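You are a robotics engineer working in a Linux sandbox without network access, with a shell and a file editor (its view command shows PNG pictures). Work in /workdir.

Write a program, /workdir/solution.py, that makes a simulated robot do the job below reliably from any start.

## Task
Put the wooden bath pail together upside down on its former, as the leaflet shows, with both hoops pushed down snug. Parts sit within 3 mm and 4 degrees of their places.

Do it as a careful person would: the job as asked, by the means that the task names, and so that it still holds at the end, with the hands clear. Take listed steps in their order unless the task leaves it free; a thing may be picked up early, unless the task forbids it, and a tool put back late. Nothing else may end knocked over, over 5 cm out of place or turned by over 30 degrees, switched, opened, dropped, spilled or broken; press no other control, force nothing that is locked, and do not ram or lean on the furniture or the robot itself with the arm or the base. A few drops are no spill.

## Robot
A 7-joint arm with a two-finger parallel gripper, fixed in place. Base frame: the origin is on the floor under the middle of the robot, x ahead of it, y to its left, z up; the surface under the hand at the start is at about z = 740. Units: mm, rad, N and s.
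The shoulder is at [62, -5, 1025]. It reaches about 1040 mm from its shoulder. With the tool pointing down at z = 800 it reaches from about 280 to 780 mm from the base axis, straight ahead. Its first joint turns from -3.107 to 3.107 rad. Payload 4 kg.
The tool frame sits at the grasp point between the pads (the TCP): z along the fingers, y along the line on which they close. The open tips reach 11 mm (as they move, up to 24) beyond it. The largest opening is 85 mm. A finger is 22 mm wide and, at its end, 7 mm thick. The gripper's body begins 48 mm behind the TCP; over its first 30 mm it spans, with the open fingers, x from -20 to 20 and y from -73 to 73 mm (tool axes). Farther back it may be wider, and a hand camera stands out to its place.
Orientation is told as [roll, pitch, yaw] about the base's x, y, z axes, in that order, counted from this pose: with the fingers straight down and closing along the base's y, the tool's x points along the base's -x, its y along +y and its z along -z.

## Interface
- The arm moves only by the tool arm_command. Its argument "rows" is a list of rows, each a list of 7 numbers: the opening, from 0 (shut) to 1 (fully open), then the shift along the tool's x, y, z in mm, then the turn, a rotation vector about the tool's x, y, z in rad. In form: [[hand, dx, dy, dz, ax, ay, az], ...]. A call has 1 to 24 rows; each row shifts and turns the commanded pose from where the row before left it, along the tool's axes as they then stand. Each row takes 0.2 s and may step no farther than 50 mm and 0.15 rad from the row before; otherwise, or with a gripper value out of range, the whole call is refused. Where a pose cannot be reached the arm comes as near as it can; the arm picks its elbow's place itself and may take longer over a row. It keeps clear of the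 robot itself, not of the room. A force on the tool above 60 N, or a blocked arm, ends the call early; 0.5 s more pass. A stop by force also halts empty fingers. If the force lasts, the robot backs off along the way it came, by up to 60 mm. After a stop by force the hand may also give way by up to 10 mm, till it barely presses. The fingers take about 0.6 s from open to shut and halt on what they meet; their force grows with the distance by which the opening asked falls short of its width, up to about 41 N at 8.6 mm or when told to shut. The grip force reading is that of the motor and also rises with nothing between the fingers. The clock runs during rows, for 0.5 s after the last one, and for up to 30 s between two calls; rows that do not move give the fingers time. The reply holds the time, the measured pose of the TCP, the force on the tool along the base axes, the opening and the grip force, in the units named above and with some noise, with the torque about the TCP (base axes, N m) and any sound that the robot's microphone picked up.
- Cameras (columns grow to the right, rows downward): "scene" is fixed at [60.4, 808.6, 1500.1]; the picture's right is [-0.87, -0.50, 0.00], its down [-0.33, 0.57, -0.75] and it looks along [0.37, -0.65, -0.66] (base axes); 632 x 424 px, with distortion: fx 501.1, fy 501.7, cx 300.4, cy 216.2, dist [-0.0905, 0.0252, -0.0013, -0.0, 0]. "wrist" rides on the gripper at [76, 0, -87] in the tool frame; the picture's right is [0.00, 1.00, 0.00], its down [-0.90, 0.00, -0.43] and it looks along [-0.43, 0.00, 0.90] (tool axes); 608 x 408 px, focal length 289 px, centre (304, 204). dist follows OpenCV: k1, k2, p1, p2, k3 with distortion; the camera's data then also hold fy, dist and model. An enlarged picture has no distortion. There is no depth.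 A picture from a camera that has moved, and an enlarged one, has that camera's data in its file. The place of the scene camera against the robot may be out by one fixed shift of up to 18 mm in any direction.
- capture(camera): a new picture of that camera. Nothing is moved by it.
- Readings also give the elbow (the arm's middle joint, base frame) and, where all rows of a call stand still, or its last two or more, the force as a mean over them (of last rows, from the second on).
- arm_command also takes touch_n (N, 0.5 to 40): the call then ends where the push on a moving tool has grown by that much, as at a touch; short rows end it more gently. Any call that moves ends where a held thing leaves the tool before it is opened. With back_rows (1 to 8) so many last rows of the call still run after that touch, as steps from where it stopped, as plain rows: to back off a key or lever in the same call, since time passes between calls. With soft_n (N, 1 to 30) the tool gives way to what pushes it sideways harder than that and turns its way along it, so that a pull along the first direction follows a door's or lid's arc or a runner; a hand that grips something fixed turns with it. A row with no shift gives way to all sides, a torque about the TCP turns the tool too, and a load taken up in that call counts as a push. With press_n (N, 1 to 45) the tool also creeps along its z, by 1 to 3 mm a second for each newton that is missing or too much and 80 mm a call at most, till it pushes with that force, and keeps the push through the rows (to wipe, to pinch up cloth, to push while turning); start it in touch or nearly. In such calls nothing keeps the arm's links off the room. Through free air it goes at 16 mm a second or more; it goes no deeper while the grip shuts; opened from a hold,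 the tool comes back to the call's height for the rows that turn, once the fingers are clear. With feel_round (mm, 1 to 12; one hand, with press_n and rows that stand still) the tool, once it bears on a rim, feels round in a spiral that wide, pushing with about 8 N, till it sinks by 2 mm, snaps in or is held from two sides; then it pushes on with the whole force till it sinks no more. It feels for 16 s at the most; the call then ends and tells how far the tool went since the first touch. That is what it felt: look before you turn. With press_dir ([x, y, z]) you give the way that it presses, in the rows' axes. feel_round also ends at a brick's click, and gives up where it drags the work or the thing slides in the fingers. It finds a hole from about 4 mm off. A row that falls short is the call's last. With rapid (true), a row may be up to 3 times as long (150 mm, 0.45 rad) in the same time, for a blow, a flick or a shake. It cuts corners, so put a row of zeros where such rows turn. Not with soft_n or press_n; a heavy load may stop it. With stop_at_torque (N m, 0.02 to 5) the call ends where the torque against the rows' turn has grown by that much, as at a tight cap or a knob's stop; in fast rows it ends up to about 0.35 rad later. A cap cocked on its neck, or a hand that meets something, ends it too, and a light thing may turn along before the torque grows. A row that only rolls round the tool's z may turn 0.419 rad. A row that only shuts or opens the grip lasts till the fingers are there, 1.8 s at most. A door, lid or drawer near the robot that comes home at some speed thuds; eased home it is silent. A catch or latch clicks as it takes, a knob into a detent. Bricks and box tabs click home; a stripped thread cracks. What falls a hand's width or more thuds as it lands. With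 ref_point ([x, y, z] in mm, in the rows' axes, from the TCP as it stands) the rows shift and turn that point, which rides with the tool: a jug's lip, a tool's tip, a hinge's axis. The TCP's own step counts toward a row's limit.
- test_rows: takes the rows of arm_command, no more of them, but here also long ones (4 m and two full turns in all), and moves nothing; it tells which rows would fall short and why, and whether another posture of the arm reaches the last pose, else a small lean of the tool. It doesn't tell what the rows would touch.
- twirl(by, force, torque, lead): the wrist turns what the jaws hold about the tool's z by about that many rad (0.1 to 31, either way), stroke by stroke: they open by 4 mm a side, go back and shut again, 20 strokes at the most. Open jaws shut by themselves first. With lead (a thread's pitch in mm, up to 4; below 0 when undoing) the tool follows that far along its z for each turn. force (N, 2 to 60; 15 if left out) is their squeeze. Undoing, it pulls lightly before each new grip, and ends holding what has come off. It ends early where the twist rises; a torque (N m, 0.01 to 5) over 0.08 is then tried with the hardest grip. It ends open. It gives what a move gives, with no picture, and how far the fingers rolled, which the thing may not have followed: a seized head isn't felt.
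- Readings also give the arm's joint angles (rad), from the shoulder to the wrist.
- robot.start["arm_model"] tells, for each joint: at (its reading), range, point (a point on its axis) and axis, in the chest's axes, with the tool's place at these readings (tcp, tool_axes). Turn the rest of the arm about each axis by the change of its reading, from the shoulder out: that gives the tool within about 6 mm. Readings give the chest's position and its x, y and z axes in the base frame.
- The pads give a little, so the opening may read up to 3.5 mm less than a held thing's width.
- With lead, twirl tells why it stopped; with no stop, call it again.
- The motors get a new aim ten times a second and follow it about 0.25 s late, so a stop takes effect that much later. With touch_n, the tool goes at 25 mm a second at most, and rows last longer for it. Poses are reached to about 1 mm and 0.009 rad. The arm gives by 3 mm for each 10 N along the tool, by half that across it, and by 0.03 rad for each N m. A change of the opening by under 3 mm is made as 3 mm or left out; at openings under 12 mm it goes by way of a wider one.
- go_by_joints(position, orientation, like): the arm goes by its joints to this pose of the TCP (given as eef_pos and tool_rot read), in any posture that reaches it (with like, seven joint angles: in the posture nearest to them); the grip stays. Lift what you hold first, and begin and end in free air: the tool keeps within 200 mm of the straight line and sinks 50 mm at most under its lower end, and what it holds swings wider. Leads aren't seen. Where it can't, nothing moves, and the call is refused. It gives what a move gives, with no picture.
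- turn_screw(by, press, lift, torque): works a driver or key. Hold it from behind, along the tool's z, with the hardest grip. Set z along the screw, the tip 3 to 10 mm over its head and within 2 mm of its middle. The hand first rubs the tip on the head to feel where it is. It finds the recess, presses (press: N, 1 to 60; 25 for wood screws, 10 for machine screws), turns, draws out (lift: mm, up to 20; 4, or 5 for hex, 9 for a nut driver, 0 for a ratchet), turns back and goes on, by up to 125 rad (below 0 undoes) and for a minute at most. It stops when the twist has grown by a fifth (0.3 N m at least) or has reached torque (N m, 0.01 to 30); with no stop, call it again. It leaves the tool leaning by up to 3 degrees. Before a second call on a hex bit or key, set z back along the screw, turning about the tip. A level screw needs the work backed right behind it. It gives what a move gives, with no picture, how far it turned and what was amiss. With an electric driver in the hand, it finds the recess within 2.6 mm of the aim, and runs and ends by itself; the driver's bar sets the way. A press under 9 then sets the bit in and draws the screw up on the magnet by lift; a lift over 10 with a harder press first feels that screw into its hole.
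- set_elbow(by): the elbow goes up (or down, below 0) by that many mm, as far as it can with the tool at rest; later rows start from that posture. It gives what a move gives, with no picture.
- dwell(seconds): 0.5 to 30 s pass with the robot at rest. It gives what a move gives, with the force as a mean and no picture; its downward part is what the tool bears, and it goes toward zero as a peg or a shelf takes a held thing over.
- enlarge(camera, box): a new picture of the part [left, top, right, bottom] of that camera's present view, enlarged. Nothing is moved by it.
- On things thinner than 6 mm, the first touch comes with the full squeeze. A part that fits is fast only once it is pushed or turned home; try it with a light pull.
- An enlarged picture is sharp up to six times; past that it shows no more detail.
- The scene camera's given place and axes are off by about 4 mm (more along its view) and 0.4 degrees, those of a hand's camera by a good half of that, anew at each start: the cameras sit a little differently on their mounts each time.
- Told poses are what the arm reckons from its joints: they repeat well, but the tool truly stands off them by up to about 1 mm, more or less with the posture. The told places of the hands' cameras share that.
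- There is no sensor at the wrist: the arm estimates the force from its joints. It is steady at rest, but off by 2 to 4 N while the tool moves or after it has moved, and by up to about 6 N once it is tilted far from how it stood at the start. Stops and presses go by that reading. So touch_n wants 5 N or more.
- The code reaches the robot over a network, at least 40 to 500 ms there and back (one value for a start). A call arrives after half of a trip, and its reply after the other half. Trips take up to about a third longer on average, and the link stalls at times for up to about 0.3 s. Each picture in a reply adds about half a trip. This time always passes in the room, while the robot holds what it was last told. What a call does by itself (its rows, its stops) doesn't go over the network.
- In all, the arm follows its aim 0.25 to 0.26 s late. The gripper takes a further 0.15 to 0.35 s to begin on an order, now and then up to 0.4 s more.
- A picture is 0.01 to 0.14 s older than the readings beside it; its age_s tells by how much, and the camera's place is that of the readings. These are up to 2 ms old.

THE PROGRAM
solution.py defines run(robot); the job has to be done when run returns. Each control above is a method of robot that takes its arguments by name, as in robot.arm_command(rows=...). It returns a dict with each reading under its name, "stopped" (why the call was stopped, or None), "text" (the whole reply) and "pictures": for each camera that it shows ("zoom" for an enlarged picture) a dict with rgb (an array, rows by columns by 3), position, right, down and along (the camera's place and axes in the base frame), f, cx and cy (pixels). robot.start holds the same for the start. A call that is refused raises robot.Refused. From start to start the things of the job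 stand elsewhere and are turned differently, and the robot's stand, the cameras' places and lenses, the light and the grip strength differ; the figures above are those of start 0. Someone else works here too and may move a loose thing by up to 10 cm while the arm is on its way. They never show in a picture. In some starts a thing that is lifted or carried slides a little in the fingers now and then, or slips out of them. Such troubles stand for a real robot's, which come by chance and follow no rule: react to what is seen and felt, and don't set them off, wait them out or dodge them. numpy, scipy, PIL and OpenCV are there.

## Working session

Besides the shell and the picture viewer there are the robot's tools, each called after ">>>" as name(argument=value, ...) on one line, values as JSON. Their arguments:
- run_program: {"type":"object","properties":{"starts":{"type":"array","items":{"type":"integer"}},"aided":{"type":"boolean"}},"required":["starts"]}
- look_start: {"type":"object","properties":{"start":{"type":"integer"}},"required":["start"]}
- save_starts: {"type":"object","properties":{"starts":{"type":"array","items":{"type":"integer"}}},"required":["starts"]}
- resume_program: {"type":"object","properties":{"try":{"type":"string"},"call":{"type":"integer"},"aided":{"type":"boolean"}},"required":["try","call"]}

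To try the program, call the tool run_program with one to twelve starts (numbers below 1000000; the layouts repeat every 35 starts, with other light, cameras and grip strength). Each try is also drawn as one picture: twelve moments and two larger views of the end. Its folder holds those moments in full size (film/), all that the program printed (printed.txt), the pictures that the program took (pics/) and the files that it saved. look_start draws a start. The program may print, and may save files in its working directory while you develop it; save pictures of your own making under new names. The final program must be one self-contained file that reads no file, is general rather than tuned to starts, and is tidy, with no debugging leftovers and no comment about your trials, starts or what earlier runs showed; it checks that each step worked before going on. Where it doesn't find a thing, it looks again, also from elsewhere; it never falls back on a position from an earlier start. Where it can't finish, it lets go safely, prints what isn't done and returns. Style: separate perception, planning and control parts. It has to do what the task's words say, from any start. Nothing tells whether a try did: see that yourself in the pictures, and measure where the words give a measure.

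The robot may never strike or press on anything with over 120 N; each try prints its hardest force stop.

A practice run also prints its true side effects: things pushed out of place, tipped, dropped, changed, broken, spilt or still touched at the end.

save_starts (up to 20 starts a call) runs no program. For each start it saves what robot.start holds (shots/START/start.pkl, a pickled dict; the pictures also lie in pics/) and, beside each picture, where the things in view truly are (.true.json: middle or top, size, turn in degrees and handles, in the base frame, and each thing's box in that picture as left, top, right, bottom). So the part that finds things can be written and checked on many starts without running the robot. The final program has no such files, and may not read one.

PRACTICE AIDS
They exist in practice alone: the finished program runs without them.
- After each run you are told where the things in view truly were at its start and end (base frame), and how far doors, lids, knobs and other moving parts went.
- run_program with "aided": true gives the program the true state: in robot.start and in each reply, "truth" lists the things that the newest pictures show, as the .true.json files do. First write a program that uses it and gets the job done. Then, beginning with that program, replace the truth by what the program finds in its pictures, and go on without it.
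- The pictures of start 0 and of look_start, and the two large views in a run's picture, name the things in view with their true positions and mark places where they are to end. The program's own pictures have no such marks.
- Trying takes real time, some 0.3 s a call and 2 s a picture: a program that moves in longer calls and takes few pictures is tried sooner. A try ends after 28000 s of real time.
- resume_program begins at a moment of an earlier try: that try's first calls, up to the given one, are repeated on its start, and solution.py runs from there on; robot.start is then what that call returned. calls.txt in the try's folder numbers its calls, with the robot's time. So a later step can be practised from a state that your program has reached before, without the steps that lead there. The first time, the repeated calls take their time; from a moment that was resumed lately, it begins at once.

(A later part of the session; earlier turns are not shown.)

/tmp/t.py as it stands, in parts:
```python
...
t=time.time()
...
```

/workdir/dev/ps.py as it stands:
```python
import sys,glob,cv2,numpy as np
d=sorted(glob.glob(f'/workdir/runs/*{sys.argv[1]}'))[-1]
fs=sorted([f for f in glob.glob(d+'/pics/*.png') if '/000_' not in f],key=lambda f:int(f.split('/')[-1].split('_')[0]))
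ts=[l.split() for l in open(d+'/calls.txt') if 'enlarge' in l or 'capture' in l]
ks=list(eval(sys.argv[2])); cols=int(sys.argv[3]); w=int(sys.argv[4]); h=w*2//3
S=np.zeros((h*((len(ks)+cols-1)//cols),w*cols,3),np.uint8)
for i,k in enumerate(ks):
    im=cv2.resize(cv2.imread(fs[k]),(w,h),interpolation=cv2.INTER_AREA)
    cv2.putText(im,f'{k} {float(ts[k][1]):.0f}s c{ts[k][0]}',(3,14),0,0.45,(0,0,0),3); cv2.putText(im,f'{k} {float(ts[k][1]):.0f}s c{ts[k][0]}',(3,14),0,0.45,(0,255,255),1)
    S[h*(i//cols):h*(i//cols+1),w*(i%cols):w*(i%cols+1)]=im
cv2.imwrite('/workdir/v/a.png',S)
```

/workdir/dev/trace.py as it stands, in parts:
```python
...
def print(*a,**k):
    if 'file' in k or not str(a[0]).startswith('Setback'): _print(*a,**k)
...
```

>>> run_program(starts=[1097,1098,1099,1100,1101,1102,1103,1104,1105,1106,1107,1108])

```text
start 1097: the program ran to its end; ended at 636 s after 379 calls; force stops 0; side effects: none; picture: runs/053_start1097/film.png
truly, at the start (base frame, mm): pail former middle [598.0, 112.0, 789.0], turned -93.0 degrees; pail bottom middle [516.0, -129.0, 791.0], turned -87.0 degrees; pail stave middle [449.0, 531.0, 796.0], turned -178.0 degrees; pail stave middle [451.0, 468.0, 796.0], turned -178.0 degrees; pail stave middle [453.0, 405.0, 796.0], turned -178.0 degrees; pail stave middle [455.0, 342.0, 796.0], turned -178.0 degrees; pail stave middle [457.0, 279.0, 796.0], turned -178.0 degrees; pail stave middle [509.0, 533.0, 796.0], turned -178.0 degrees; pail stave middle [511.0, 470.0, 796.0], turned -178.0 degrees; pail stave middle [513.0, 407.0, 796.0], turned -178.0 degrees; pail stave middle [515.0, 344.0, 796.0], turned -178.0 degrees; pail stave middle [517.0, 281.0, 796.0], turned -178.0 degrees; thin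 copper hoop middle [704.0, 413.0, 752.0], turned 148.0 degrees; broad copper hoop middle [721.0, -227.0, 756.0], turned -150.0 degrees
truly, at the end (base frame, mm): pail former middle [598.0, 112.0, 789.0], turned -93.0 degrees; pail bottom middle [598.0, 112.0, 843.0], turned -76.0 degrees; pail stave middle [548.0, 51.0, 808.0], turned -129.0 degrees; pail stave middle [525.0, 141.0, 808.0], turned 159.0 degrees; pail stave middle [603.0, 191.0, 808.0], turned 87.0 degrees; pail stave middle [674.0, 132.0, 808.0], turned 15.0 degrees; pail stave middle [641.0, 46.0, 808.0], turned -57.0 degrees; pail stave middle [522.0, 92.0, 808.0], turned -165.0 degrees; pail stave middle [556.0, 179.0, 808.0], turned 122.0 degrees; pail stave middle [648.0, 173.0, 808.0], turned 51.0 degrees; pail stave middle [672.0, 84.0, 808.0], turned -21.0 degrees; pail stave middle [594.0, 34.0, 808.0], turned -93.0 degrees; thin copper hoop middle [598.0, 112.0, 784.0], turned 67.0 degrees; broad copper hoop middle [598.0, 112.0, 832.0], turned -70.0 degrees; hoop board middle [603.0, -169.0, 763.0], turned -87.0 degrees; stave rack middle [589.0, 410.0, 758.0], turned -88.0 degrees
The pail is together.

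start 1098: the program ran to its end; ended at 995 s after 523 calls; force stops 0; side effects: none; picture: runs/053_start1098/film.png
truly, at the start (base frame, mm): pail former middle [582.0, -40.0, 789.0], turned -91.0 degrees; pail bottom middle [467.0, -311.0, 791.0], turned -91.0 degrees; pail stave middle [440.0, 398.0, 796.0], turned 179.0 degrees; pail stave middle [439.0, 335.0, 796.0], turned 179.0 degrees; pail stave middle [437.0, 272.0, 796.0], turned 179.0 degrees; pail stave middle [436.0, 209.0, 796.0], turned 179.0 degrees; pail stave middle [434.0, 146.0, 796.0], turned 179.0 degrees; pail stave middle [500.0, 397.0, 796.0], turned 179.0 degrees; pail stave middle [552.0, 377.0, 752.0], turned 90.0 degrees; pail stave middle [497.0, 271.0, 796.0], turned 179.0 degrees; pail stave middle [496.0, 208.0, 796.0], turned 179.0 degrees; pail stave middle [494.0, 145.0, 796.0], turned 179.0 degrees; thin copper hoop middle [638.0, 227.0, 752.0], turned -91.0 degrees; broad copper hoop middle [621.0, -360.0, 756.0], turned -38.0 degrees
truly, at the end (base frame, mm): pail former middle [582.0, -40.0, 789.0], turned -91.0 degrees; pail bottom middle [582.0, -39.0, 843.0], turned -72.0 degrees; pail stave middle [507.0, -62.0, 808.0], turned -163.0 degrees; pail stave middle [538.0, 26.0, 808.0], turned 124.0 degrees; pail stave middle [585.0, 39.0, 808.0], turned 89.0 degrees; pail stave middle [658.0, -17.0, 808.0], turned 17.0 degrees; pail stave middle [627.0, -104.0, 808.0], turned -55.0 degrees; pail stave middle [508.0, -14.0, 808.0], turned 161.0 degrees; pail stave middle [535.0, -102.0, 808.0], turned -127.0 degrees; pail stave middle [630.0, 23.0, 808.0], turned 52.0 degrees; pail stave middle [657.0, -66.0, 808.0], turned -19.0 degrees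; pail stave middle [581.0, -118.0, 808.0], turned -91.0 degrees; thin copper hoop middle [582.0, -40.0, 784.0], turned -112.0 degrees; broad copper hoop middle [582.0, -40.0, 832.0], turned 12.0 degrees; stave rack middle [573.0, 269.0, 758.0], turned -91.0 degrees; hoop board middle [551.0, -358.0, 763.0], turned -91.0 degrees
Setback with the broad hoop: something is in the way
The pail is together.

start 1099: the program ran to its end; ended at 788 s after 395 calls; force stops 0; side effects: none; picture: runs/053_start1099/film.png
truly, at the start (base frame, mm): pail former middle [517.0, 111.0, 789.0], turned -97.0 degrees; pail bottom middle [452.0, -141.0, 791.0], turned -97.0 degrees; pail stave middle [361.0, 536.0, 796.0], turned -172.0 degrees; pail stave middle [369.0, 473.0, 796.0], turned -172.0 degrees; pail stave middle [377.0, 411.0, 796.0], turned -172.0 degrees; pail stave middle [385.0, 348.0, 796.0], turned -172.0 degrees; pail stave middle [394.0, 286.0, 796.0], turned -172.0 degrees; pail stave middle [420.0, 544.0, 796.0], turned -172.0 degrees; pail stave middle [428.0, 481.0, 796.0], turned -172.0 degrees; pail stave middle [437.0, 419.0, 796.0], turned -172.0 degrees; pail stave middle [445.0, 356.0, 796.0], turned -172.0 degrees; pail stave middle [453.0, 294.0, 796.0], turned -172.0 degrees; thin copper hoop middle [601.0, 424.0, 752.0], turned -24.0 degrees; broad copper hoop middle [648.0, -251.0, 756.0], turned -30.0 degrees; stave rack middle [512.0, 429.0, 758.0], turned -82.0 degrees
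truly, at the end (base frame, mm): pail former middle [517.0, 111.0, 789.0], turned -97.0 degrees; pail bottom middle [517.0, 111.0, 843.0], turned -88.0 degrees; pail stave middle [476.0, 44.0, 808.0], turned -122.0 degrees; pail stave middle [440.0, 129.0, 808.0], turned 167.0 degrees; pail stave middle [510.0, 190.0, 808.0], turned 95.0 degrees; pail stave middle [589.0, 142.0, 808.0], turned 23.0 degrees; pail stave middle [568.0, 52.0, 808.0], turned -49.0 degrees; pail stave middle [444.0, 81.0, 808.0], turned -157.0 degrees; pail stave middle [465.0, 171.0, 808.0], turned 131.0 degrees; pail stave middle [557.0, 179.0, 808.0], turned 59.0 degrees; pail stave middle [593.0, 94.0, 808.0], turned -13.0 degrees; pail stave middle [524.0, 33.0, 808.0], turned -85.0 degrees; thin copper hoop middle [517.0, 111.0, 784.0], turned -43.0 degrees; broad copper hoop middle [517.0, 111.0, 832.0], turned 29.0 degrees; hoop board middle [530.0, -196.0, 763.0], turned -97.0 degrees; stave rack middle [512.0, 429.0, 758.0], turned -82.0 degrees
The pail is together.

start 1100: the program ran to its end; ended at 1526 s after 740 calls; force stops 1, the hardest at 62 N; side effects: none; picture: runs/053_start1100/film.png
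truly, at the start (base frame, mm): pail former middle [668.0, 59.0, 789.0], turned -84.0 degrees; pail bottom middle [576.0, -177.0, 791.0], turned -93.0 degrees; pail stave middle [500.0, 485.0, 796.0], turned -173.0 degrees; pail stave middle [507.0, 423.0, 796.0], turned -173.0 degrees; pail stave middle [515.0, 360.0, 796.0], turned -173.0 degrees; pail stave middle [522.0, 298.0, 796.0], turned -173.0 degrees; pail stave middle [530.0, 235.0, 796.0], turned -173.0 degrees; pail stave middle [559.0, 493.0, 796.0], turned -173.0 degrees; pail stave middle [617.0, 511.0, 752.0], turned -108.0 degrees; pail stave middle [575.0, 367.0, 796.0], turned -173.0 degrees; pail stave middle [582.0, 305.0, 796.0], turned -173.0 degrees; pail stave middle [590.0, 242.0, 796.0], turned -173.0 degrees; thin copper hoop middle [726.0, 356.0, 752.0], turned 15.0 degrees; broad copper hoop middle [790.0, -311.0, 755.0], turned 83.0 degrees
truly, at the end (base frame, mm): pail former middle [668.0, 59.0, 789.0], turned -84.0 degrees; pail bottom middle [668.0, 59.0, 843.0], turned -74.0 degrees; pail stave middle [591.0, 77.0, 808.0], turned 167.0 degrees; pail stave middle [661.0, 138.0, 808.0], turned 95.0 degrees; pail stave middle [709.0, 127.0, 808.0], turned 59.0 degrees; pail stave middle [595.0, 29.0, 808.0], turned -157.0 degrees; pail stave middle [720.0, 0.0, 808.0], turned -49.0 degrees; pail stave middle [617.0, 119.0, 808.0], turned 131.0 degrees; pail stave middle [627.0, -8.0, 808.0], turned -122.0 degrees; pail stave middle [741.0, 90.0, 808.0], turned 24.0 degrees; pail stave middle [745.0, 42.0, 808.0], turned -13.0 degrees; pail stave middle [675.0, -19.0, 808.0], turned -85.0 degrees; thin copper hoop middle [668.0, 59.0, 783.0], turned 4.0 degrees; broad copper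 hoop middle [668.0, 59.0, 832.0], turned 154.0 degrees; hoop board middle [658.0, -227.0, 763.0], turned -93.0 degrees; bath pail leaflet middle [1017.0, 95.0, 873.0], turned -80.0 degrees
Setback with the stave: the stave slipped out of the fingers
Setback with the staves: the stave slipped out of the fingers
Setback with the stave: the stave slipped out of the fingers
Setback with the stave: the stave slipped out of the fingers
Setback with the stave: the stave slipped out of the fingers
Setback with the stave: the stave slipped out of the fingers
Setback with the stave: the stave slipped out of the fingers
The pail is together.

start 1101: the program ran to its end; ended at 850 s after 430 calls; force stops 0; side effects: none; picture: runs/053_start1101/film.png
truly, at the start (base frame, mm): pail former middle [670.0, 15.0, 789.0], turned -84.0 degrees; pail bottom middle [568.0, -220.0, 791.0], turned -95.0 degrees; pail stave middle [509.0, 435.0, 796.0], turned 180.0 degrees; pail stave middle [509.0, 372.0, 796.0], turned 180.0 degrees; pail stave middle [659.0, 469.0, 749.0], turned 128.0 degrees; pail stave middle [508.0, 246.0, 796.0], turned 180.0 degrees; pail stave middle [508.0, 183.0, 796.0], turned 180.0 degrees; pail stave middle [569.0, 435.0, 796.0], turned 180.0 degrees; pail stave middle [569.0, 372.0, 796.0], turned 180.0 degrees; pail stave middle [569.0, 309.0, 796.0], turned 180.0 degrees; pail stave middle [568.0, 246.0, 796.0], turned 180.0 degrees; pail stave middle [568.0, 183.0, 796.0], turned 180.0 degrees; thin copper hoop middle [732.0, 355.0, 752.0], turned 89.0 degrees; broad copper hoop middle [751.0, -357.0, 756.0], turned -13.0 degrees; hoop board middle [649.0, -272.0, 763.0], turned -95.0 degrees
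truly, at the end (base frame, mm): pail former middle [670.0, 15.0, 789.0], turned -84.0 degrees; pail bottom middle [670.0, 15.0, 843.0], turned -75.0 degrees; pail stave middle [597.0, -16.0, 808.0], turned -156.0 degrees; pail stave middle [617.0, 74.0, 808.0], turned 132.0 degrees; pail stave middle [629.0, -53.0, 808.0], turned -121.0 degrees; pail stave middle [742.0, 46.0, 808.0], turned 23.0 degrees; pail stave middle [721.0, -44.0, 808.0], turned -49.0 degrees; pail stave middle [593.0, 32.0, 808.0], turned 167.0 degrees; pail stave middle [662.0, 93.0, 808.0], turned 96.0 degrees; pail stave middle [710.0, 83.0, 808.0], turned 59.0 degrees; pail stave middle [746.0, -2.0, 808.0], turned -13.0 degrees; pail stave middle [677.0, -63.0, 808.0], turned -85.0 degrees; thin copper hoop middle [670.0, 15.0, 783.0], turned 80.0 degrees; broad copper hoop middle [670.0, 15.0, 831.0], turned -42.0 degrees; hoop board middle [649.0, -272.0, 763.0], turned -95.0 degrees; stave rack middle [645.0, 308.0, 758.0], turned -90.0 degrees
The pail is together.

start 1102: the program ran to its end; ended at 707 s after 423 calls; force stops 0; side effects: none; picture: runs/053_start1102/film.png
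truly, at the start (base frame, mm): pail former middle [570.0, -3.0, 789.0], turned -88.0 degrees; pail bottom middle [468.0, -249.0, 791.0], turned -95.0 degrees; pail stave middle [419.0, 436.0, 796.0], turned 180.0 degrees; pail stave middle [419.0, 373.0, 796.0], turned 180.0 degrees; pail stave middle [419.0, 310.0, 796.0], turned 180.0 degrees; pail stave middle [419.0, 247.0, 796.0], turned 180.0 degrees; pail stave middle [419.0, 184.0, 796.0], turned 180.0 degrees; pail stave middle [479.0, 436.0, 796.0], turned 180.0 degrees; pail stave middle [562.0, 416.0, 752.0], turned -76.0 degrees; pail stave middle [479.0, 310.0, 796.0], turned 180.0 degrees; pail stave middle [479.0, 247.0, 796.0], turned 180.0 degrees; pail stave middle [479.0, 184.0, 796.0], turned 180.0 degrees; thin copper hoop middle [621.0, 270.0, 752.0], turned -90.0 degrees; broad copper hoop middle [657.0, -323.0, 756.0], turned -174.0 degrees; stave rack middle [555.0, 310.0, 758.0], turned -90.0 degrees
truly, at the end (base frame, mm): pail former middle [570.0, -3.0, 789.0], turned -88.0 degrees; pail bottom middle [570.0, -3.0, 843.0], turned -85.0 degrees; pail stave middle [496.0, -28.0, 808.0], turned -161.0 degrees; pail stave middle [523.0, 60.0, 808.0], turned 127.0 degrees; pail stave middle [569.0, 76.0, 808.0], turned 91.0 degrees; pail stave middle [645.0, 23.0, 808.0], turned 19.0 degrees; pail stave middle [618.0, -65.0, 808.0], turned -53.0 degrees; pail stave middle [495.0, 21.0, 808.0], turned 163.0 degrees; pail stave middle [525.0, -67.0, 808.0], turned -125.0 degrees; pail stave middle [616.0, 62.0, 808.0], turned 55.0 degrees; pail stave middle [646.0, -26.0, 808.0], turned -17.0 degrees; pail stave middle [572.0, -81.0, 808.0], turned -89.0 degrees; thin copper hoop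 middle [570.0, -3.0, 784.0], turned 170.0 degrees; broad copper hoop middle [570.0, -3.0, 832.0], turned -73.0 degrees; hoop board middle [548.0, -301.0, 763.0], turned -95.0 degrees; bath pail leaflet middle [883.0, 22.0, 873.0], turned -79.0 degrees
The pail is together.

start 1103: the program ran to its end; ended at 981 s after 460 calls; force stops 0; side effects: none; picture: runs/053_start1103/film.png
truly, at the start (base frame, mm): pail former middle [524.0, 19.0, 789.0], turned 172.0 degrees; pail bottom middle [526.0, -215.0, 791.0], turned -91.0 degrees; pail stave middle [469.0, 436.0, 796.0], turned 180.0 degrees; pail stave middle [469.0, 373.0, 796.0], turned 180.0 degrees; pail stave middle [469.0, 310.0, 796.0], turned 180.0 degrees; pail stave middle [469.0, 247.0, 796.0], turned 180.0 degrees; pail stave middle [620.0, 477.0, 751.0], turned -84.0 degrees; pail stave middle [529.0, 436.0, 796.0], turned 180.0 degrees; pail stave middle [529.0, 373.0, 796.0], turned 180.0 degrees; pail stave middle [529.0, 310.0, 796.0], turned 180.0 degrees; pail stave middle [529.0, 247.0, 796.0], turned 180.0 degrees; pail stave middle [529.0, 184.0, 796.0], turned 180.0 degrees; thin copper hoop middle [678.0, 306.0, 752.0], turned 20.0 degrees; broad copper hoop middle [718.0, -230.0, 756.0], turned -105.0 degrees; stave rack middle [605.0, 310.0, 758.0], turned -90.0 degrees
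truly, at the end (base frame, mm): pail former middle [524.0, 19.0, 789.0], turned 172.0 degrees; pail bottom middle [524.0, 19.0, 843.0], turned -81.0 degrees; pail stave middle [449.0, -5.0, 808.0], turned -163.0 degrees; pail stave middle [479.0, 84.0, 808.0], turned 125.0 degrees; pail stave middle [571.0, 82.0, 808.0], turned 53.0 degrees; pail stave middle [599.0, -6.0, 808.0], turned -19.0 degrees; pail stave middle [477.0, -44.0, 808.0], turned -126.0 degrees; pail stave middle [449.0, 44.0, 808.0], turned 161.0 degrees; pail stave middle [526.0, 98.0, 808.0], turned 89.0 degrees; pail stave middle [599.0, 42.0, 808.0], turned 17.0 degrees; pail stave middle [570.0, -45.0, 808.0], turned -55.0 degrees; pail stave middle [523.0, -60.0, 808.0], turned -90.0 degrees; thin copper hoop middle [524.0, 19.0, 784.0], turned -9.0 degrees; broad copper hoop middle [524.0, 19.0, 832.0], turned -64.0 degrees; hoop board middle [610.0, -262.0, 763.0], turned -91.0 degrees; stave rack middle [605.0, 310.0, 758.0], turned -90.0 degrees
The pail is together.

start 1104: the program ran to its end; ended at 770 s after 423 calls; force stops 0; side effects: none; picture: runs/053_start1104/film.png
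truly, at the start (base frame, mm): pail former middle [669.0, 52.0, 789.0], turned -92.0 degrees; pail bottom middle [578.0, -190.0, 791.0], turned -84.0 degrees; pail stave middle [509.0, 487.0, 796.0], turned -176.0 degrees; pail stave middle [513.0, 424.0, 796.0], turned -176.0 degrees; pail stave middle [639.0, 455.0, 752.0], turned 124.0 degrees; pail stave middle [521.0, 298.0, 796.0], turned -176.0 degrees; pail stave middle [525.0, 235.0, 796.0], turned -176.0 degrees; pail stave middle [569.0, 491.0, 796.0], turned -176.0 degrees; pail stave middle [573.0, 428.0, 796.0], turned -176.0 degrees; pail stave middle [577.0, 365.0, 796.0], turned -176.0 degrees; pail stave middle [581.0, 302.0, 796.0], turned -176.0 degrees; pail stave middle [585.0, 239.0, 796.0], turned -176.0 degrees; thin copper hoop middle [787.0, 404.0, 752.0], turned 1.0 degrees; broad copper hoop middle [722.0, -202.0, 756.0], turned 25.0 degrees; hoop board middle [667.0, -226.0, 763.0], turned -84.0 degrees
truly, at the end (base frame, mm): pail former middle [669.0, 52.0, 789.0], turned -92.0 degrees; pail bottom middle [669.0, 52.0, 843.0], turned -64.0 degrees; pail stave middle [593.0, 32.0, 808.0], turned -165.0 degrees; pail stave middle [626.0, 118.0, 808.0], turned 123.0 degrees; pail stave middle [620.0, -10.0, 808.0], turned -129.0 degrees; pail stave middle [745.0, 73.0, 808.0], turned 16.0 degrees; pail stave middle [713.0, -14.0, 808.0], turned -56.0 degrees; pail stave middle [596.0, 80.0, 808.0], turned 159.0 degrees; pail stave middle [673.0, 131.0, 808.0], turned 87.0 degrees; pail stave middle [719.0, 113.0, 808.0], turned 51.0 degrees; pail stave middle [743.0, 24.0, 808.0], turned -21.0 degrees; pail stave middle [666.0, -27.0, 808.0], turned -92.0 degrees; thin copper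 hoop middle [669.0, 52.0, 784.0], turned -63.0 degrees; broad copper hoop middle [669.0, 52.0, 832.0], turned 24.0 degrees; hoop board middle [667.0, -226.0, 763.0], turned -84.0 degrees; stave rack middle [640.0, 383.0, 758.0], turned -85.0 degrees
The pail is together.

start 1105: the program ran to its end; ended at 1024 s after 475 calls; force stops 0; side effects: none; picture: runs/053_start1105/film.png
truly, at the start (base frame, mm): pail former middle [613.0, 62.0, 789.0], turned -81.0 degrees; pail bottom middle [544.0, -229.0, 791.0], turned -84.0 degrees; pail stave middle [612.0, 440.0, 752.0], turned 90.0 degrees; pail stave middle [493.0, 426.0, 796.0], turned 179.0 degrees; pail stave middle [492.0, 363.0, 796.0], turned 179.0 degrees; pail stave middle [491.0, 300.0, 796.0], turned 179.0 degrees; pail stave middle [434.0, 139.0, 746.0], turned 88.0 degrees; pail stave middle [590.0, 529.0, 768.0], turned 23.0 degrees; pail stave middle [553.0, 425.0, 796.0], turned 179.0 degrees; pail stave middle [552.0, 362.0, 796.0], turned 179.0 degrees; pail stave middle [551.0, 299.0, 796.0], turned 179.0 degrees; pail stave middle [551.0, 236.0, 796.0], turned 179.0 degrees; thin copper hoop middle [694.0, 320.0, 752.0], turned -91.0 degrees; broad copper hoop middle [696.0, -249.0, 756.0], turned 171.0 degrees; stave rack middle [628.0, 361.0, 758.0], turned -91.0 degrees
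truly, at the end (base frame, mm): pail former middle [613.0, 62.0, 789.0], turned -81.0 degrees; pail bottom middle [613.0, 62.0, 843.0], turned -65.0 degrees; pail stave middle [562.0, 2.0, 808.0], turned -130.0 degrees; pail stave middle [571.0, 129.0, 808.0], turned 122.0 degrees; pail stave middle [663.0, 122.0, 808.0], turned 50.0 degrees; pail stave middle [686.0, 33.0, 808.0], turned -22.0 degrees; pail stave middle [536.0, 43.0, 808.0], turned -166.0 degrees; pail stave middle [540.0, 92.0, 808.0], turned 157.0 degrees; pail stave middle [618.0, 141.0, 808.0], turned 86.0 degrees; pail stave middle [689.0, 81.0, 808.0], turned 14.0 degrees; pail stave middle [655.0, -4.0, 808.0], turned -58.0 degrees; pail stave middle [608.0, -16.0, 808.0], turned -94.0 degrees; thin copper hoop middle [613.0, 62.0, 785.0], turned -91.0 degrees; broad copper hoop middle [613.0, 62.0, 832.0], turned -108.0 degrees; hoop board middle [633.0, -265.0, 763.0], turned -84.0 degrees; stave rack middle [628.0, 361.0, 758.0], turned -91.0 degrees
The pail is together.

start 1106: the program ran to its end; ended at 958 s after 491 calls; force stops 0; side effects: none; picture: runs/053_start1106/film.png
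truly, at the start (base frame, mm): pail former middle [624.0, -40.0, 789.0], turned -94.0 degrees; pail bottom middle [508.0, -278.0, 791.0], turned -90.0 degrees; pail stave middle [474.0, 385.0, 796.0], turned -177.0 degrees; pail stave middle [478.0, 322.0, 796.0], turned -177.0 degrees; pail stave middle [482.0, 259.0, 796.0], turned -177.0 degrees; pail stave middle [485.0, 196.0, 796.0], turned -177.0 degrees; pail stave middle [441.0, 90.0, 756.0], turned -92.0 degrees; pail stave middle [534.0, 388.0, 796.0], turned -177.0 degrees; pail stave middle [613.0, 372.0, 752.0], turned 81.0 degrees; pail stave middle [541.0, 262.0, 796.0], turned -177.0 degrees; pail stave middle [545.0, 200.0, 796.0], turned -177.0 degrees; pail stave middle [549.0, 137.0, 796.0], turned -177.0 degrees; thin copper hoop middle [686.0, 230.0, 752.0], turned -87.0 degrees; broad copper hoop middle [704.0, -305.0, 756.0], turned 89.0 degrees; stave rack middle [617.0, 267.0, 758.0], turned -87.0 degrees
truly, at the end (base frame, mm): pail former middle [624.0, -40.0, 789.0], turned -94.0 degrees; pail bottom middle [624.0, -40.0, 843.0], turned -70.0 degrees; pail stave middle [551.0, -10.0, 808.0], turned 158.0 degrees; pail stave middle [630.0, 39.0, 808.0], turned 85.0 degrees; pail stave middle [675.0, 20.0, 808.0], turned 49.0 degrees; pail stave middle [697.0, -70.0, 808.0], turned -23.0 degrees; pail stave middle [573.0, -100.0, 808.0], turned -130.0 degrees; pail stave middle [582.0, 27.0, 808.0], turned 122.0 degrees; pail stave middle [547.0, -59.0, 808.0], turned -166.0 degrees; pail stave middle [701.0, -21.0, 808.0], turned 14.0 degrees; pail stave middle [665.0, -107.0, 808.0], turned -58.0 degrees; pail stave middle [618.0, -118.0, 808.0], turned -94.0 degrees; thin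 copper hoop middle [624.0, -40.0, 784.0], turned -96.0 degrees; broad copper hoop middle [624.0, -40.0, 832.0], turned 119.0 degrees; hoop board middle [593.0, -323.0, 763.0], turned -90.0 degrees; stave rack middle [617.0, 267.0, 758.0], turned -87.0 degrees
The pail is together.

start 1107: the program ran to its end; ended at 918 s after 492 calls; force stops 0; side effects: none; picture: runs/053_start1107/film.png
truly, at the start (base frame, mm): pail former middle [519.0, 65.0, 789.0], turned 11.0 degrees; pail bottom middle [474.0, -209.0, 791.0], turned -81.0 degrees; pail stave middle [418.0, 497.0, 796.0], turned -178.0 degrees; pail stave middle [420.0, 434.0, 796.0], turned -178.0 degrees; pail stave middle [565.0, 508.0, 752.0], turned -85.0 degrees; pail stave middle [423.0, 308.0, 796.0], turned -178.0 degrees; pail stave middle [425.0, 245.0, 796.0], turned -178.0 degrees; pail stave middle [478.0, 499.0, 796.0], turned -178.0 degrees; pail stave middle [480.0, 436.0, 796.0], turned -178.0 degrees; pail stave middle [481.0, 373.0, 796.0], turned -178.0 degrees; pail stave middle [483.0, 310.0, 796.0], turned -178.0 degrees; pail stave middle [485.0, 247.0, 796.0], turned -178.0 degrees; thin copper hoop middle [625.0, 337.0, 752.0], turned -88.0 degrees; broad copper hoop middle [651.0, -301.0, 756.0], turned 91.0 degrees; hoop board middle [565.0, -240.0, 763.0], turned -81.0 degrees
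truly, at the end (base frame, mm): pail former middle [519.0, 65.0, 789.0], turned 11.0 degrees; pail bottom middle [519.0, 65.0, 843.0], turned -81.0 degrees; pail stave middle [447.0, 34.0, 808.0], turned -157.0 degrees; pail stave middle [468.0, 125.0, 808.0], turned 130.0 degrees; pail stave middle [479.0, -3.0, 808.0], turned -121.0 degrees; pail stave middle [592.0, 95.0, 808.0], turned 23.0 degrees; pail stave middle [571.0, 6.0, 808.0], turned -49.0 degrees; pail stave middle [442.0, 83.0, 808.0], turned 167.0 degrees; pail stave middle [513.0, 143.0, 808.0], turned 95.0 degrees; pail stave middle [560.0, 132.0, 808.0], turned 59.0 degrees; pail stave middle [596.0, 47.0, 808.0], turned -13.0 degrees; pail stave middle [526.0, -14.0, 808.0], turned -85.0 degrees; thin copper hoop middle [519.0, 65.0, 783.0], turned -78.0 degrees; broad copper hoop middle [519.0, 65.0, 832.0], turned 121.0 degrees; hoop board middle [565.0, -240.0, 763.0], turned -81.0 degrees; stave rack middle [558.0, 375.0, 758.0], turned -88.0 degrees
The pail is together.

start 1108: the program ran to its end; ended at 896 s after 453 calls; force stops 0; side effects: none; picture: runs/053_start1108/film.png
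truly, at the start (base frame, mm): pail former middle [555.0, 61.0, 789.0], turned -92.0 degrees; pail bottom middle [486.0, -236.0, 791.0], turned -92.0 degrees; pail stave middle [412.0, 492.0, 796.0], turned -175.0 degrees; pail stave middle [417.0, 429.0, 796.0], turned -175.0 degrees; pail stave middle [422.0, 366.0, 796.0], turned -175.0 degrees; pail stave middle [427.0, 304.0, 796.0], turned -175.0 degrees; pail stave middle [432.0, 241.0, 796.0], turned -175.0 degrees; pail stave middle [471.0, 497.0, 796.0], turned -175.0 degrees; pail stave middle [542.0, 492.0, 752.0], turned -96.0 degrees; pail stave middle [482.0, 371.0, 796.0], turned -175.0 degrees; pail stave middle [487.0, 308.0, 796.0], turned -175.0 degrees; pail stave middle [492.0, 246.0, 796.0], turned -175.0 degrees; thin copper hoop middle [663.0, 341.0, 752.0], turned 103.0 degrees; broad copper hoop middle [646.0, -256.0, 756.0], turned -91.0 degrees; stave rack middle [557.0, 377.0, 758.0], turned -85.0 degrees
truly, at the end (base frame, mm): pail former middle [555.0, 61.0, 789.0], turned -92.0 degrees; pail bottom middle [555.0, 61.0, 843.0], turned -82.0 degrees; pail stave middle [479.0, 40.0, 808.0], turned -164.0 degrees; pail stave middle [511.0, 127.0, 808.0], turned 124.0 degrees; pail stave middle [558.0, 140.0, 808.0], turned 87.0 degrees; pail stave middle [631.0, 82.0, 808.0], turned 16.0 degrees; pail stave middle [599.0, -4.0, 808.0], turned -56.0 degrees; pail stave middle [481.0, 88.0, 808.0], turned 160.0 degrees; pail stave middle [506.0, -1.0, 808.0], turned -128.0 degrees; pail stave middle [604.0, 123.0, 808.0], turned 51.0 degrees; pail stave middle [629.0, 34.0, 808.0], turned -21.0 degrees; pail stave middle [552.0, -17.0, 808.0], turned -92.0 degrees; thin copper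 hoop middle [555.0, 61.0, 783.0], turned 73.0 degrees; broad copper hoop middle [555.0, 61.0, 832.0], turned -51.0 degrees; hoop board middle [570.0, -284.0, 763.0], turned -92.0 degrees; stave rack middle [557.0, 377.0, 758.0], turned -85.0 degrees
The pail is together.
```

View /workdir/runs/053_start1100/film.png

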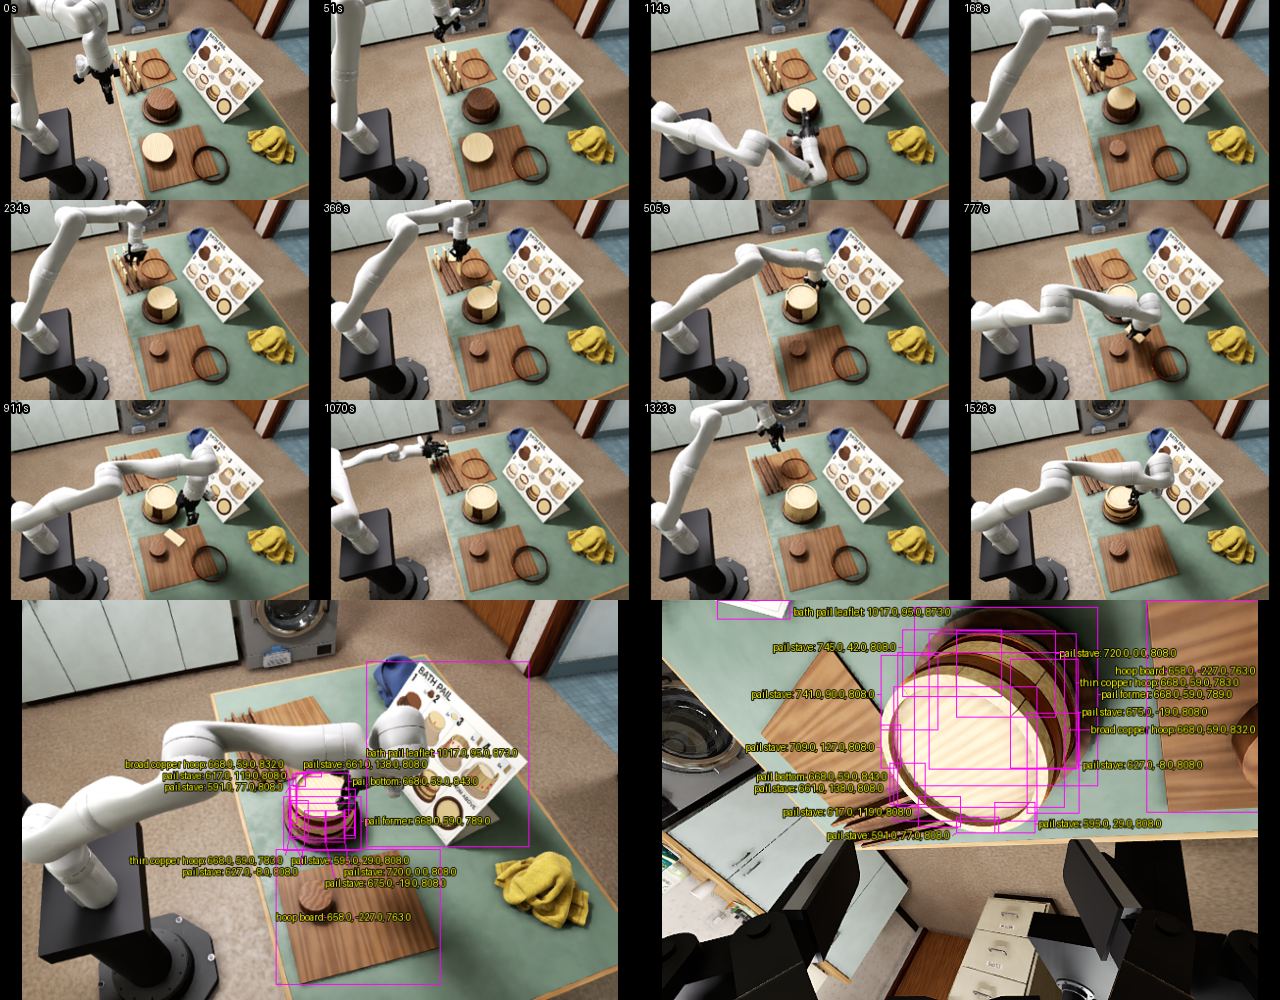

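```bash
cd /workdir && awk '{printf "%s%s ", int($2), ($4=="arm_command"?"":substr($4,1,1)"#"$1)}' runs/053_start1100/calls.txt; awk 'NF>4' runs/053_start1100/calls.txt | head
```

```text
3s#1 7 8c#3 11 11e#5 16 16e#7 19 19e#9 23 23e#11 27 27e#13 32 32e#15 35 35e#17 38 39e#19 50 50e#21 55 55e#23 60 60e#25 63 63e#27 74 74e#29 78 79e#31 83 83e#33 89 89e#35 91 94 95 98 99 101 102 106 106e#44 107e#45 109 110 112 114 116 120 120e#52 125 125e#54 128 128e#56 132 132e#58 134 136 138 141 141e#63 145 145e#65 150 150e#67 157 159 159e#70 161 163 164 168 173 175 175e#77 176e#78 178 179 181 182 183 185 187 188 188e#87 190 190e#89 195 195e#91 196 198 200 203 209 212 212e#98 213e#99 215 216 218 219 220 222 224 225 225e#108 227 227e#110 232 232e#112 233 235 237 240 245 248 248e#119 248e#120 251 252 253 255 256 258 259 260 261e#129 262 262e#131 266 266e#133 268 270 271 275 280 282 282e#140 283e#141 286 287 291 292e#145 295 295c#147 299 299c#149 303 303e#151 307 307e#153 311 311e#155 314 314e#157 322 322e#159 324 326 328 331 336 338 339e#166 339e#167 341 342 344 345 347 348 350 351 351e#176 353 353e#178 357 357e#180 358 360 362 365 371 371e#186 371e#187 374 375 376 378 379 381 382 383 384e#196 385 385e#198 391 391e#200 393 395 397 400 404 404e#206 405e#207 407 408 410 411 412 414 416 417 417e#216 419 419e#218 424 424e#220 425 427 429 432 436 436e#226 436e#227 438 440 441 443 444 446 447 449 449e#236 450 450e#238 454 455e#240 456 458 460 463 467 467e#246 468e#247 470 472 474 475 476 478 479 480 481e#256 482 482e#258 486 487e#260 490 491e#262 493 494e#264 498 498e#266 500 502 504 506 508 512 513e#273 516 516c#275 520 520e#277 523 524e#279 529 529e#281 533 533e#283 538 538e#285 544s#286 546 546e#288 551 552e#290 555 555e#292 561 561e#294 563 565 566 568 575 576 576e#301 580 581 583 585 587 590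 590e#308 594 594e#310 597 597e#312 603 604e#314 605 607 609 611 613 614 618 618e#322 622 622e#324 626 626e#326 630 630e#328 635 635e#330 639 639e#332 643 644e#334 650 650e#336 654 654e#338 656 657e#340 661 661e#342 663 665 667 669 675 678 678e#349 682 683 685 686 688 690 692 697 697e#358 701 701e#360 704 705e#362 709 710e#364 711 713 715 717 721 721e#370 722e#371 724 727 729 730 731 733 734 736 736e#380 737 737e#382 742 743e#384 748 748e#386 752 752e#388 757 757e#390 758 760 762 765 771 772 772e#397 776 778 779 781 784 787 787e#404 791 791e#406 794 794e#408 802 802e#410 803 805 808 810 815 817 819 823s#418 827 827c#420 830 830e#422 834 834c#424 837 838e#426 843 843e#428 847 847e#430 849 849e#432 855 855e#434 858 858e#436 863 863e#438 870 871e#440 873 874 877 879 885 887 887e#447 892 894 895 897 900 903 903e#454 907 907e#456 910 910e#458 917 918e#460 919 921 923 925 931 934 934e#467 939 942 947s#470 953 953e#472 956s#473 959 959e#475 963 963c#477 966 966e#479 972 972e#481 976 976e#483 981 981e#485 986s#486 989 989e#488 993 994e#490 996 997e#492 1001 1001e#494 1003 1005 1007 1009 1015 1017 1017e#501 1022 1023 1025 1027 1029 1032 1033e#508 1037 1037e#510 1040 1040e#512 1046 1047e#514 1048 1050 1052 1054 1060 1063 1063e#521 1068 1069 1071 1072 1074 1076 1082 1084s#529 1089 1089e#531 1093 1093e#533 1096 1096e#535 1101 1102e#537 1103 1105 1107 1109 1115 1115e#543 1116e#544 1118 1120 1122 1124s#548 1129 1129e#550 1133 1133e#552 1137 1137e#554 1141 1141e#556 1146 1146e#558 1149 1150e#560 1153 1153e#562 1161 1161e#564 1165 1165e#566 1168 1168e#568 1176 1178 1179e#571 1180 1182 1184 1190 1196 1198 1198e#578 1202 1204 1206 1207 1209 1213s#584 1218 1218e#586 1222 1222e#588 1226 1226e#590 1229 1230e#592 1236 1236e#594 1240 1240e#596 1244 1245e#598 1249 1250e#600 1254 1254e#602 1257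 1257e#604 1262 1262e#606 1264 1266 1268 1270 1276 1279 1280e#613 1280e#614 1282 1286 1288 1289 1290 1292 1293 1295 1295e#623 1296 1297e#625 1300 1300e#627 1304 1304e#629 1308 1308e#631 1310s#632 1313 1313e#634 1319 1319e#636 1322 1323e#638 1326 1326e#640 1330 1330e#642 1332 1333 1336 1338 1342 1342c#648 1343e#649 1345 1346 1348 1349 1351 1354 1354e#656 1360 1361 1362e#659 1366 1366e#661 1369s#662 1373 1374 1376 1377 1379 1382 1384 1385 1386 1388 1391 1393 1394 1395 1397 1401 1401e#679 1407 1408 1408e#682 1413 1413e#684 1419 1419e#686 1423 1424e#688 1427 1427e#690 1431 1431e#692 1433 1434 1437 1439 1444 1444c#698 1444e#699 1447 1447c#701 1448e#702 1450 1450c#704 1451e#705 1453 1454 1456 1458 1459 1464 1464e#712 1470 1471 1472e#715 1476 1476e#717 1481 1483 1484 1485 1487 1490 1491 1493 1494 1495 1499 1500 1502 1503 1504 1509 1509e#734 1515 1518 1518e#737 1522 1522e#739 1525 
```

```bash
cd /workdir && cp solution.py /tmp/clean_v12.py && cat > solution.py <<'E'
def run(robot):
    s = robot.start
    print(s["t"], s["stopped"], s["eef_pos"], s["contact_force"], s["grip_width"])
E
python - <<'E'
ts=[l.split() for l in open('/workdir/runs/053_start1100/calls.txt') if 'enlarge' in l or 'capture' in l]
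want=[140,141,145,266,273,314,322,370,371,380,397,404,410,420,467,472,521,531,543,544,550,571,613,614]
print([i for i,t in enumerate(ts) if int(t[0]) in want])
import subprocess
subprocess.run(['python','/workdir/dev/ps.py','053_start1100',str([i for i,t in enumerate(ts) if int(t[0]) in want]),'6','260'])
E
```

```text
[42, 43, 44, 79, 80, 95, 96, 112, 113, 114, 120, 121, 124, 125, 141, 142, 158, 159, 163, 164, 165, 175, 188, 189]
```

View /workdir/v/a.png

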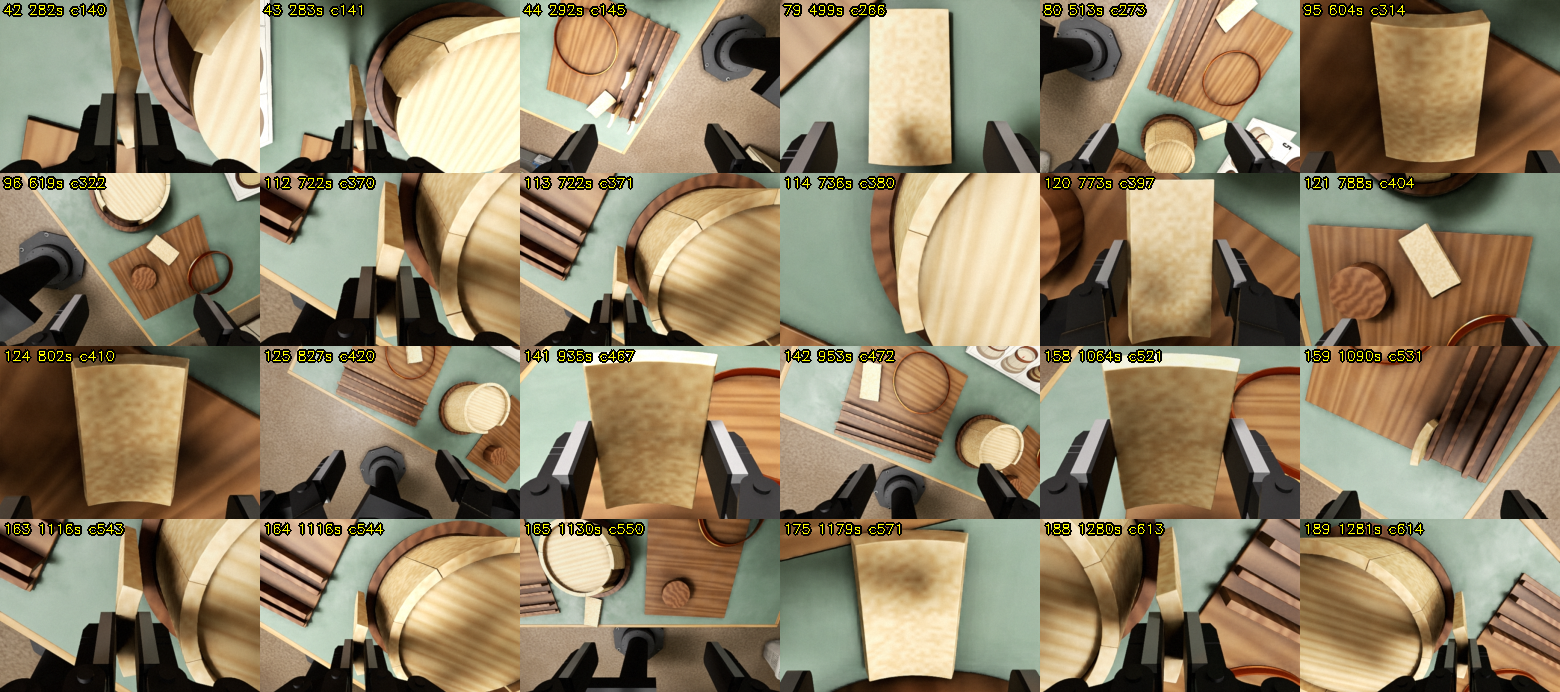

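>>> resume_program(try="053_start1100", call=468)

```text
start 1100: the program ran to its end; ended at 940 s after 0 calls; force stops 1, the hardest at 62 N; side effects: none; picture: runs/054_start1100/film.png
truly, at the start (base frame, mm): pail former middle [668.0, 59.0, 789.0], turned -84.0 degrees; pail bottom middle [576.0, -177.0, 791.0], turned -93.0 degrees; pail stave middle [500.0, 485.0, 796.0], turned -173.0 degrees; pail stave middle [507.0, 423.0, 796.0], turned -173.0 degrees; pail stave middle [515.0, 360.0, 796.0], turned -173.0 degrees; pail stave middle [522.0, 298.0, 796.0], turned -173.0 degrees; pail stave middle [530.0, 235.0, 796.0], turned -173.0 degrees; pail stave middle [559.0, 493.0, 796.0], turned -173.0 degrees; pail stave middle [617.0, 511.0, 752.0], turned -108.0 degrees; pail stave middle [575.0, 367.0, 796.0], turned -173.0 degrees; pail stave middle [582.0, 305.0, 796.0], turned -173.0 degrees; pail stave middle [590.0, 242.0, 796.0], turned -173.0 degrees; thin copper hoop middle [726.0, 356.0, 752.0], turned 15.0 degrees; broad copper hoop middle [790.0, -311.0, 755.0], turned 83.0 degrees
truly, at the end (base frame, mm): pail former middle [668.0, 59.0, 789.0], turned -84.0 degrees; pail bottom middle [669.0, 58.0, 843.0], turned -74.0 degrees; pail stave middle [591.0, 77.0, 808.0], turned 167.0 degrees; pail stave middle [661.0, 138.0, 808.0], turned 95.0 degrees; pail stave middle [709.0, 127.0, 808.0], turned 59.0 degrees; pail stave middle [595.0, 29.0, 808.0], turned -157.0 degrees; pail stave middle [721.0, -1.0, 808.0], turned -48.0 degrees; pail stave middle [616.0, 119.0, 808.0], turned 131.0 degrees; pail stave middle [652.0, 486.0, 754.0], turned -155.0 degrees; pail stave middle [741.0, 90.0, 808.0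], turned 23.0 degrees; pail stave middle [745.0, 42.0, 808.0], turned -12.0 degrees; pail stave middle [675.0, -20.0, 808.0], turned -85.0 degrees; thin copper hoop middle [726.0, 356.0, 752.0], turned 15.0 degrees; broad copper hoop middle [789.0, -312.0, 755.0], turned 83.0 degrees; stave rack middle [650.0, 376.0, 758.0], turned -83.0 degrees
939.8 stopped in row 12: the held thing left the tool; the commanded pose is now the measured one [563.4, 472.0, 857.7] [-2.8, -3.0, -2.9] 47.5
```

>>> resume_program(try="053_start1100", call=373)

```text
start 1100: the program ran to its end; ended at 728 s after 0 calls; force stops 1, the hardest at 62 N; side effects: pail stave3 is still touched; picture: runs/055_start1100/film.png
truly, at the start (base frame, mm): pail former middle [668.0, 59.0, 789.0], turned -84.0 degrees; pail bottom middle [576.0, -177.0, 791.0], turned -93.0 degrees; pail stave middle [500.0, 485.0, 796.0], turned -173.0 degrees; pail stave middle [507.0, 423.0, 796.0], turned -173.0 degrees; pail stave middle [515.0, 360.0, 796.0], turned -173.0 degrees; pail stave middle [522.0, 298.0, 796.0], turned -173.0 degrees; pail stave middle [530.0, 235.0, 796.0], turned -173.0 degrees; pail stave middle [559.0, 493.0, 796.0], turned -173.0 degrees; pail stave middle [617.0, 511.0, 752.0], turned -108.0 degrees; pail stave middle [575.0, 367.0, 796.0], turned -173.0 degrees; pail stave middle [582.0, 305.0, 796.0], turned -173.0 degrees; pail stave middle [590.0, 242.0, 796.0], turned -173.0 degrees; thin copper hoop middle [726.0, 356.0, 752.0], turned 15.0 degrees; broad copper hoop middle [790.0, -311.0, 755.0], turned 83.0 degrees
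truly, at the end (base frame, mm): pail former middle [668.0, 59.0, 789.0], turned -84.0 degrees; pail bottom middle [669.0, 58.0, 843.0], turned -74.0 degrees; pail stave middle [591.0, 76.0, 808.0], turned 167.0 degrees; pail stave middle [661.0, 138.0, 808.0], turned 95.0 degrees; pail stave middle [709.0, 127.0, 808.0], turned 59.0 degrees; pail stave middle [584.0, 23.0, 833.0], turned -157.0 degrees; pail stave middle [721.0, -1.0, 808.0], turned -48.0 degrees; pail stave middle [616.0, 119.0, 808.0], turned 131.0 degrees; pail stave middle [617.0, 511.0, 752.0], turned -109.0 degrees; pail stave middle [741.0, 90.0, 808.0], turned 23.0 degrees; pail stave middle [745.0, 42.0, 808.0], turned -12.0 degrees; pail stave middle [675.0, -20.0, 808.0], turned -85.0 degrees; thin copper hoop middle [726.0, 356.0, 752.0], turned 15.0 degrees; broad copper hoop middle [790.0, -312.0, 755.0], turned 83.0 degrees; hoop board middle [658.0, -227.0, 763.0], turned -93.0 degrees; stave rack middle [650.0, 376.0, 758.0], turned -83.0 degrees
727.6 None [587.1, 24.0, 896.9] [-2.5, 0.8, -0.7] 9.2
```

>>> resume_program(try="053_start1100", call=142)

```text
start 1100: the program ran to its end; ended at 286 s after 0 calls; force stops 1, the hardest at 62 N; side effects: none; picture: runs/056_start1100/film.png
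truly, at the start (base frame, mm): pail former middle [668.0, 59.0, 789.0], turned -84.0 degrees; pail bottom middle [576.0, -177.0, 791.0], turned -93.0 degrees; pail stave middle [500.0, 485.0, 796.0], turned -173.0 degrees; pail stave middle [507.0, 423.0, 796.0], turned -173.0 degrees; pail stave middle [515.0, 360.0, 796.0], turned -173.0 degrees; pail stave middle [522.0, 298.0, 796.0], turned -173.0 degrees; pail stave middle [530.0, 235.0, 796.0], turned -173.0 degrees; pail stave middle [559.0, 493.0, 796.0], turned -173.0 degrees; pail stave middle [617.0, 511.0, 752.0], turned -108.0 degrees; pail stave middle [575.0, 367.0, 796.0], turned -173.0 degrees; pail stave middle [582.0, 305.0, 796.0], turned -173.0 degrees; pail stave middle [590.0, 242.0, 796.0], turned -173.0 degrees; thin copper hoop middle [726.0, 356.0, 752.0], turned 15.0 degrees; broad copper hoop middle [790.0, -311.0, 755.0], turned 83.0 degrees
truly, at the end (base frame, mm): pail former middle [668.0, 59.0, 789.0], turned -84.0 degrees; pail bottom middle [669.0, 58.0, 843.0], turned -74.0 degrees; pail stave middle [507.0, 423.0, 796.0], turned -173.0 degrees; pail stave middle [515.0, 361.0, 796.0], turned -173.0 degrees; pail stave middle [816.0, 140.0, 816.0], turned -53.0 degrees; pail stave middle [721.0, -1.0, 808.0], turned -49.0 degrees; pail stave middle [559.0, 493.0, 796.0], turned -173.0 degrees; pail stave middle [617.0, 511.0, 752.0], turned -108.0 degrees; pail stave middle [575.0, 367.0, 796.0], turned -173.0 degrees; pail stave middle [746.0, 42.0, 808.0], turned -12.0 degrees; pail stave middle [675.0, -20.0, 808.0], turned -85.0 degrees; thin copper hoop middle [726.0, 356.0, 752.0], turned 15.0 degrees; broad copper hoop middle [790.0, -312.0, 755.0], turned 83.0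 degrees; bath pail leaflet middle [1017.0, 95.0, 873.0], turned -80.0 degrees; stave rack middle [650.0, 376.0, 758.0], turned -83.0 degrees; hoop board middle [658.0, -227.0, 763.0], turned -93.0 degrees
286.2 stopped in row 11: the force on the tool passed its limit at 62 N (the readings are from after the stop); the commanded pose is now the measured one [759.6, 106.2, 961.4] [-0.6, -0.5, -3.4] 0.0
```

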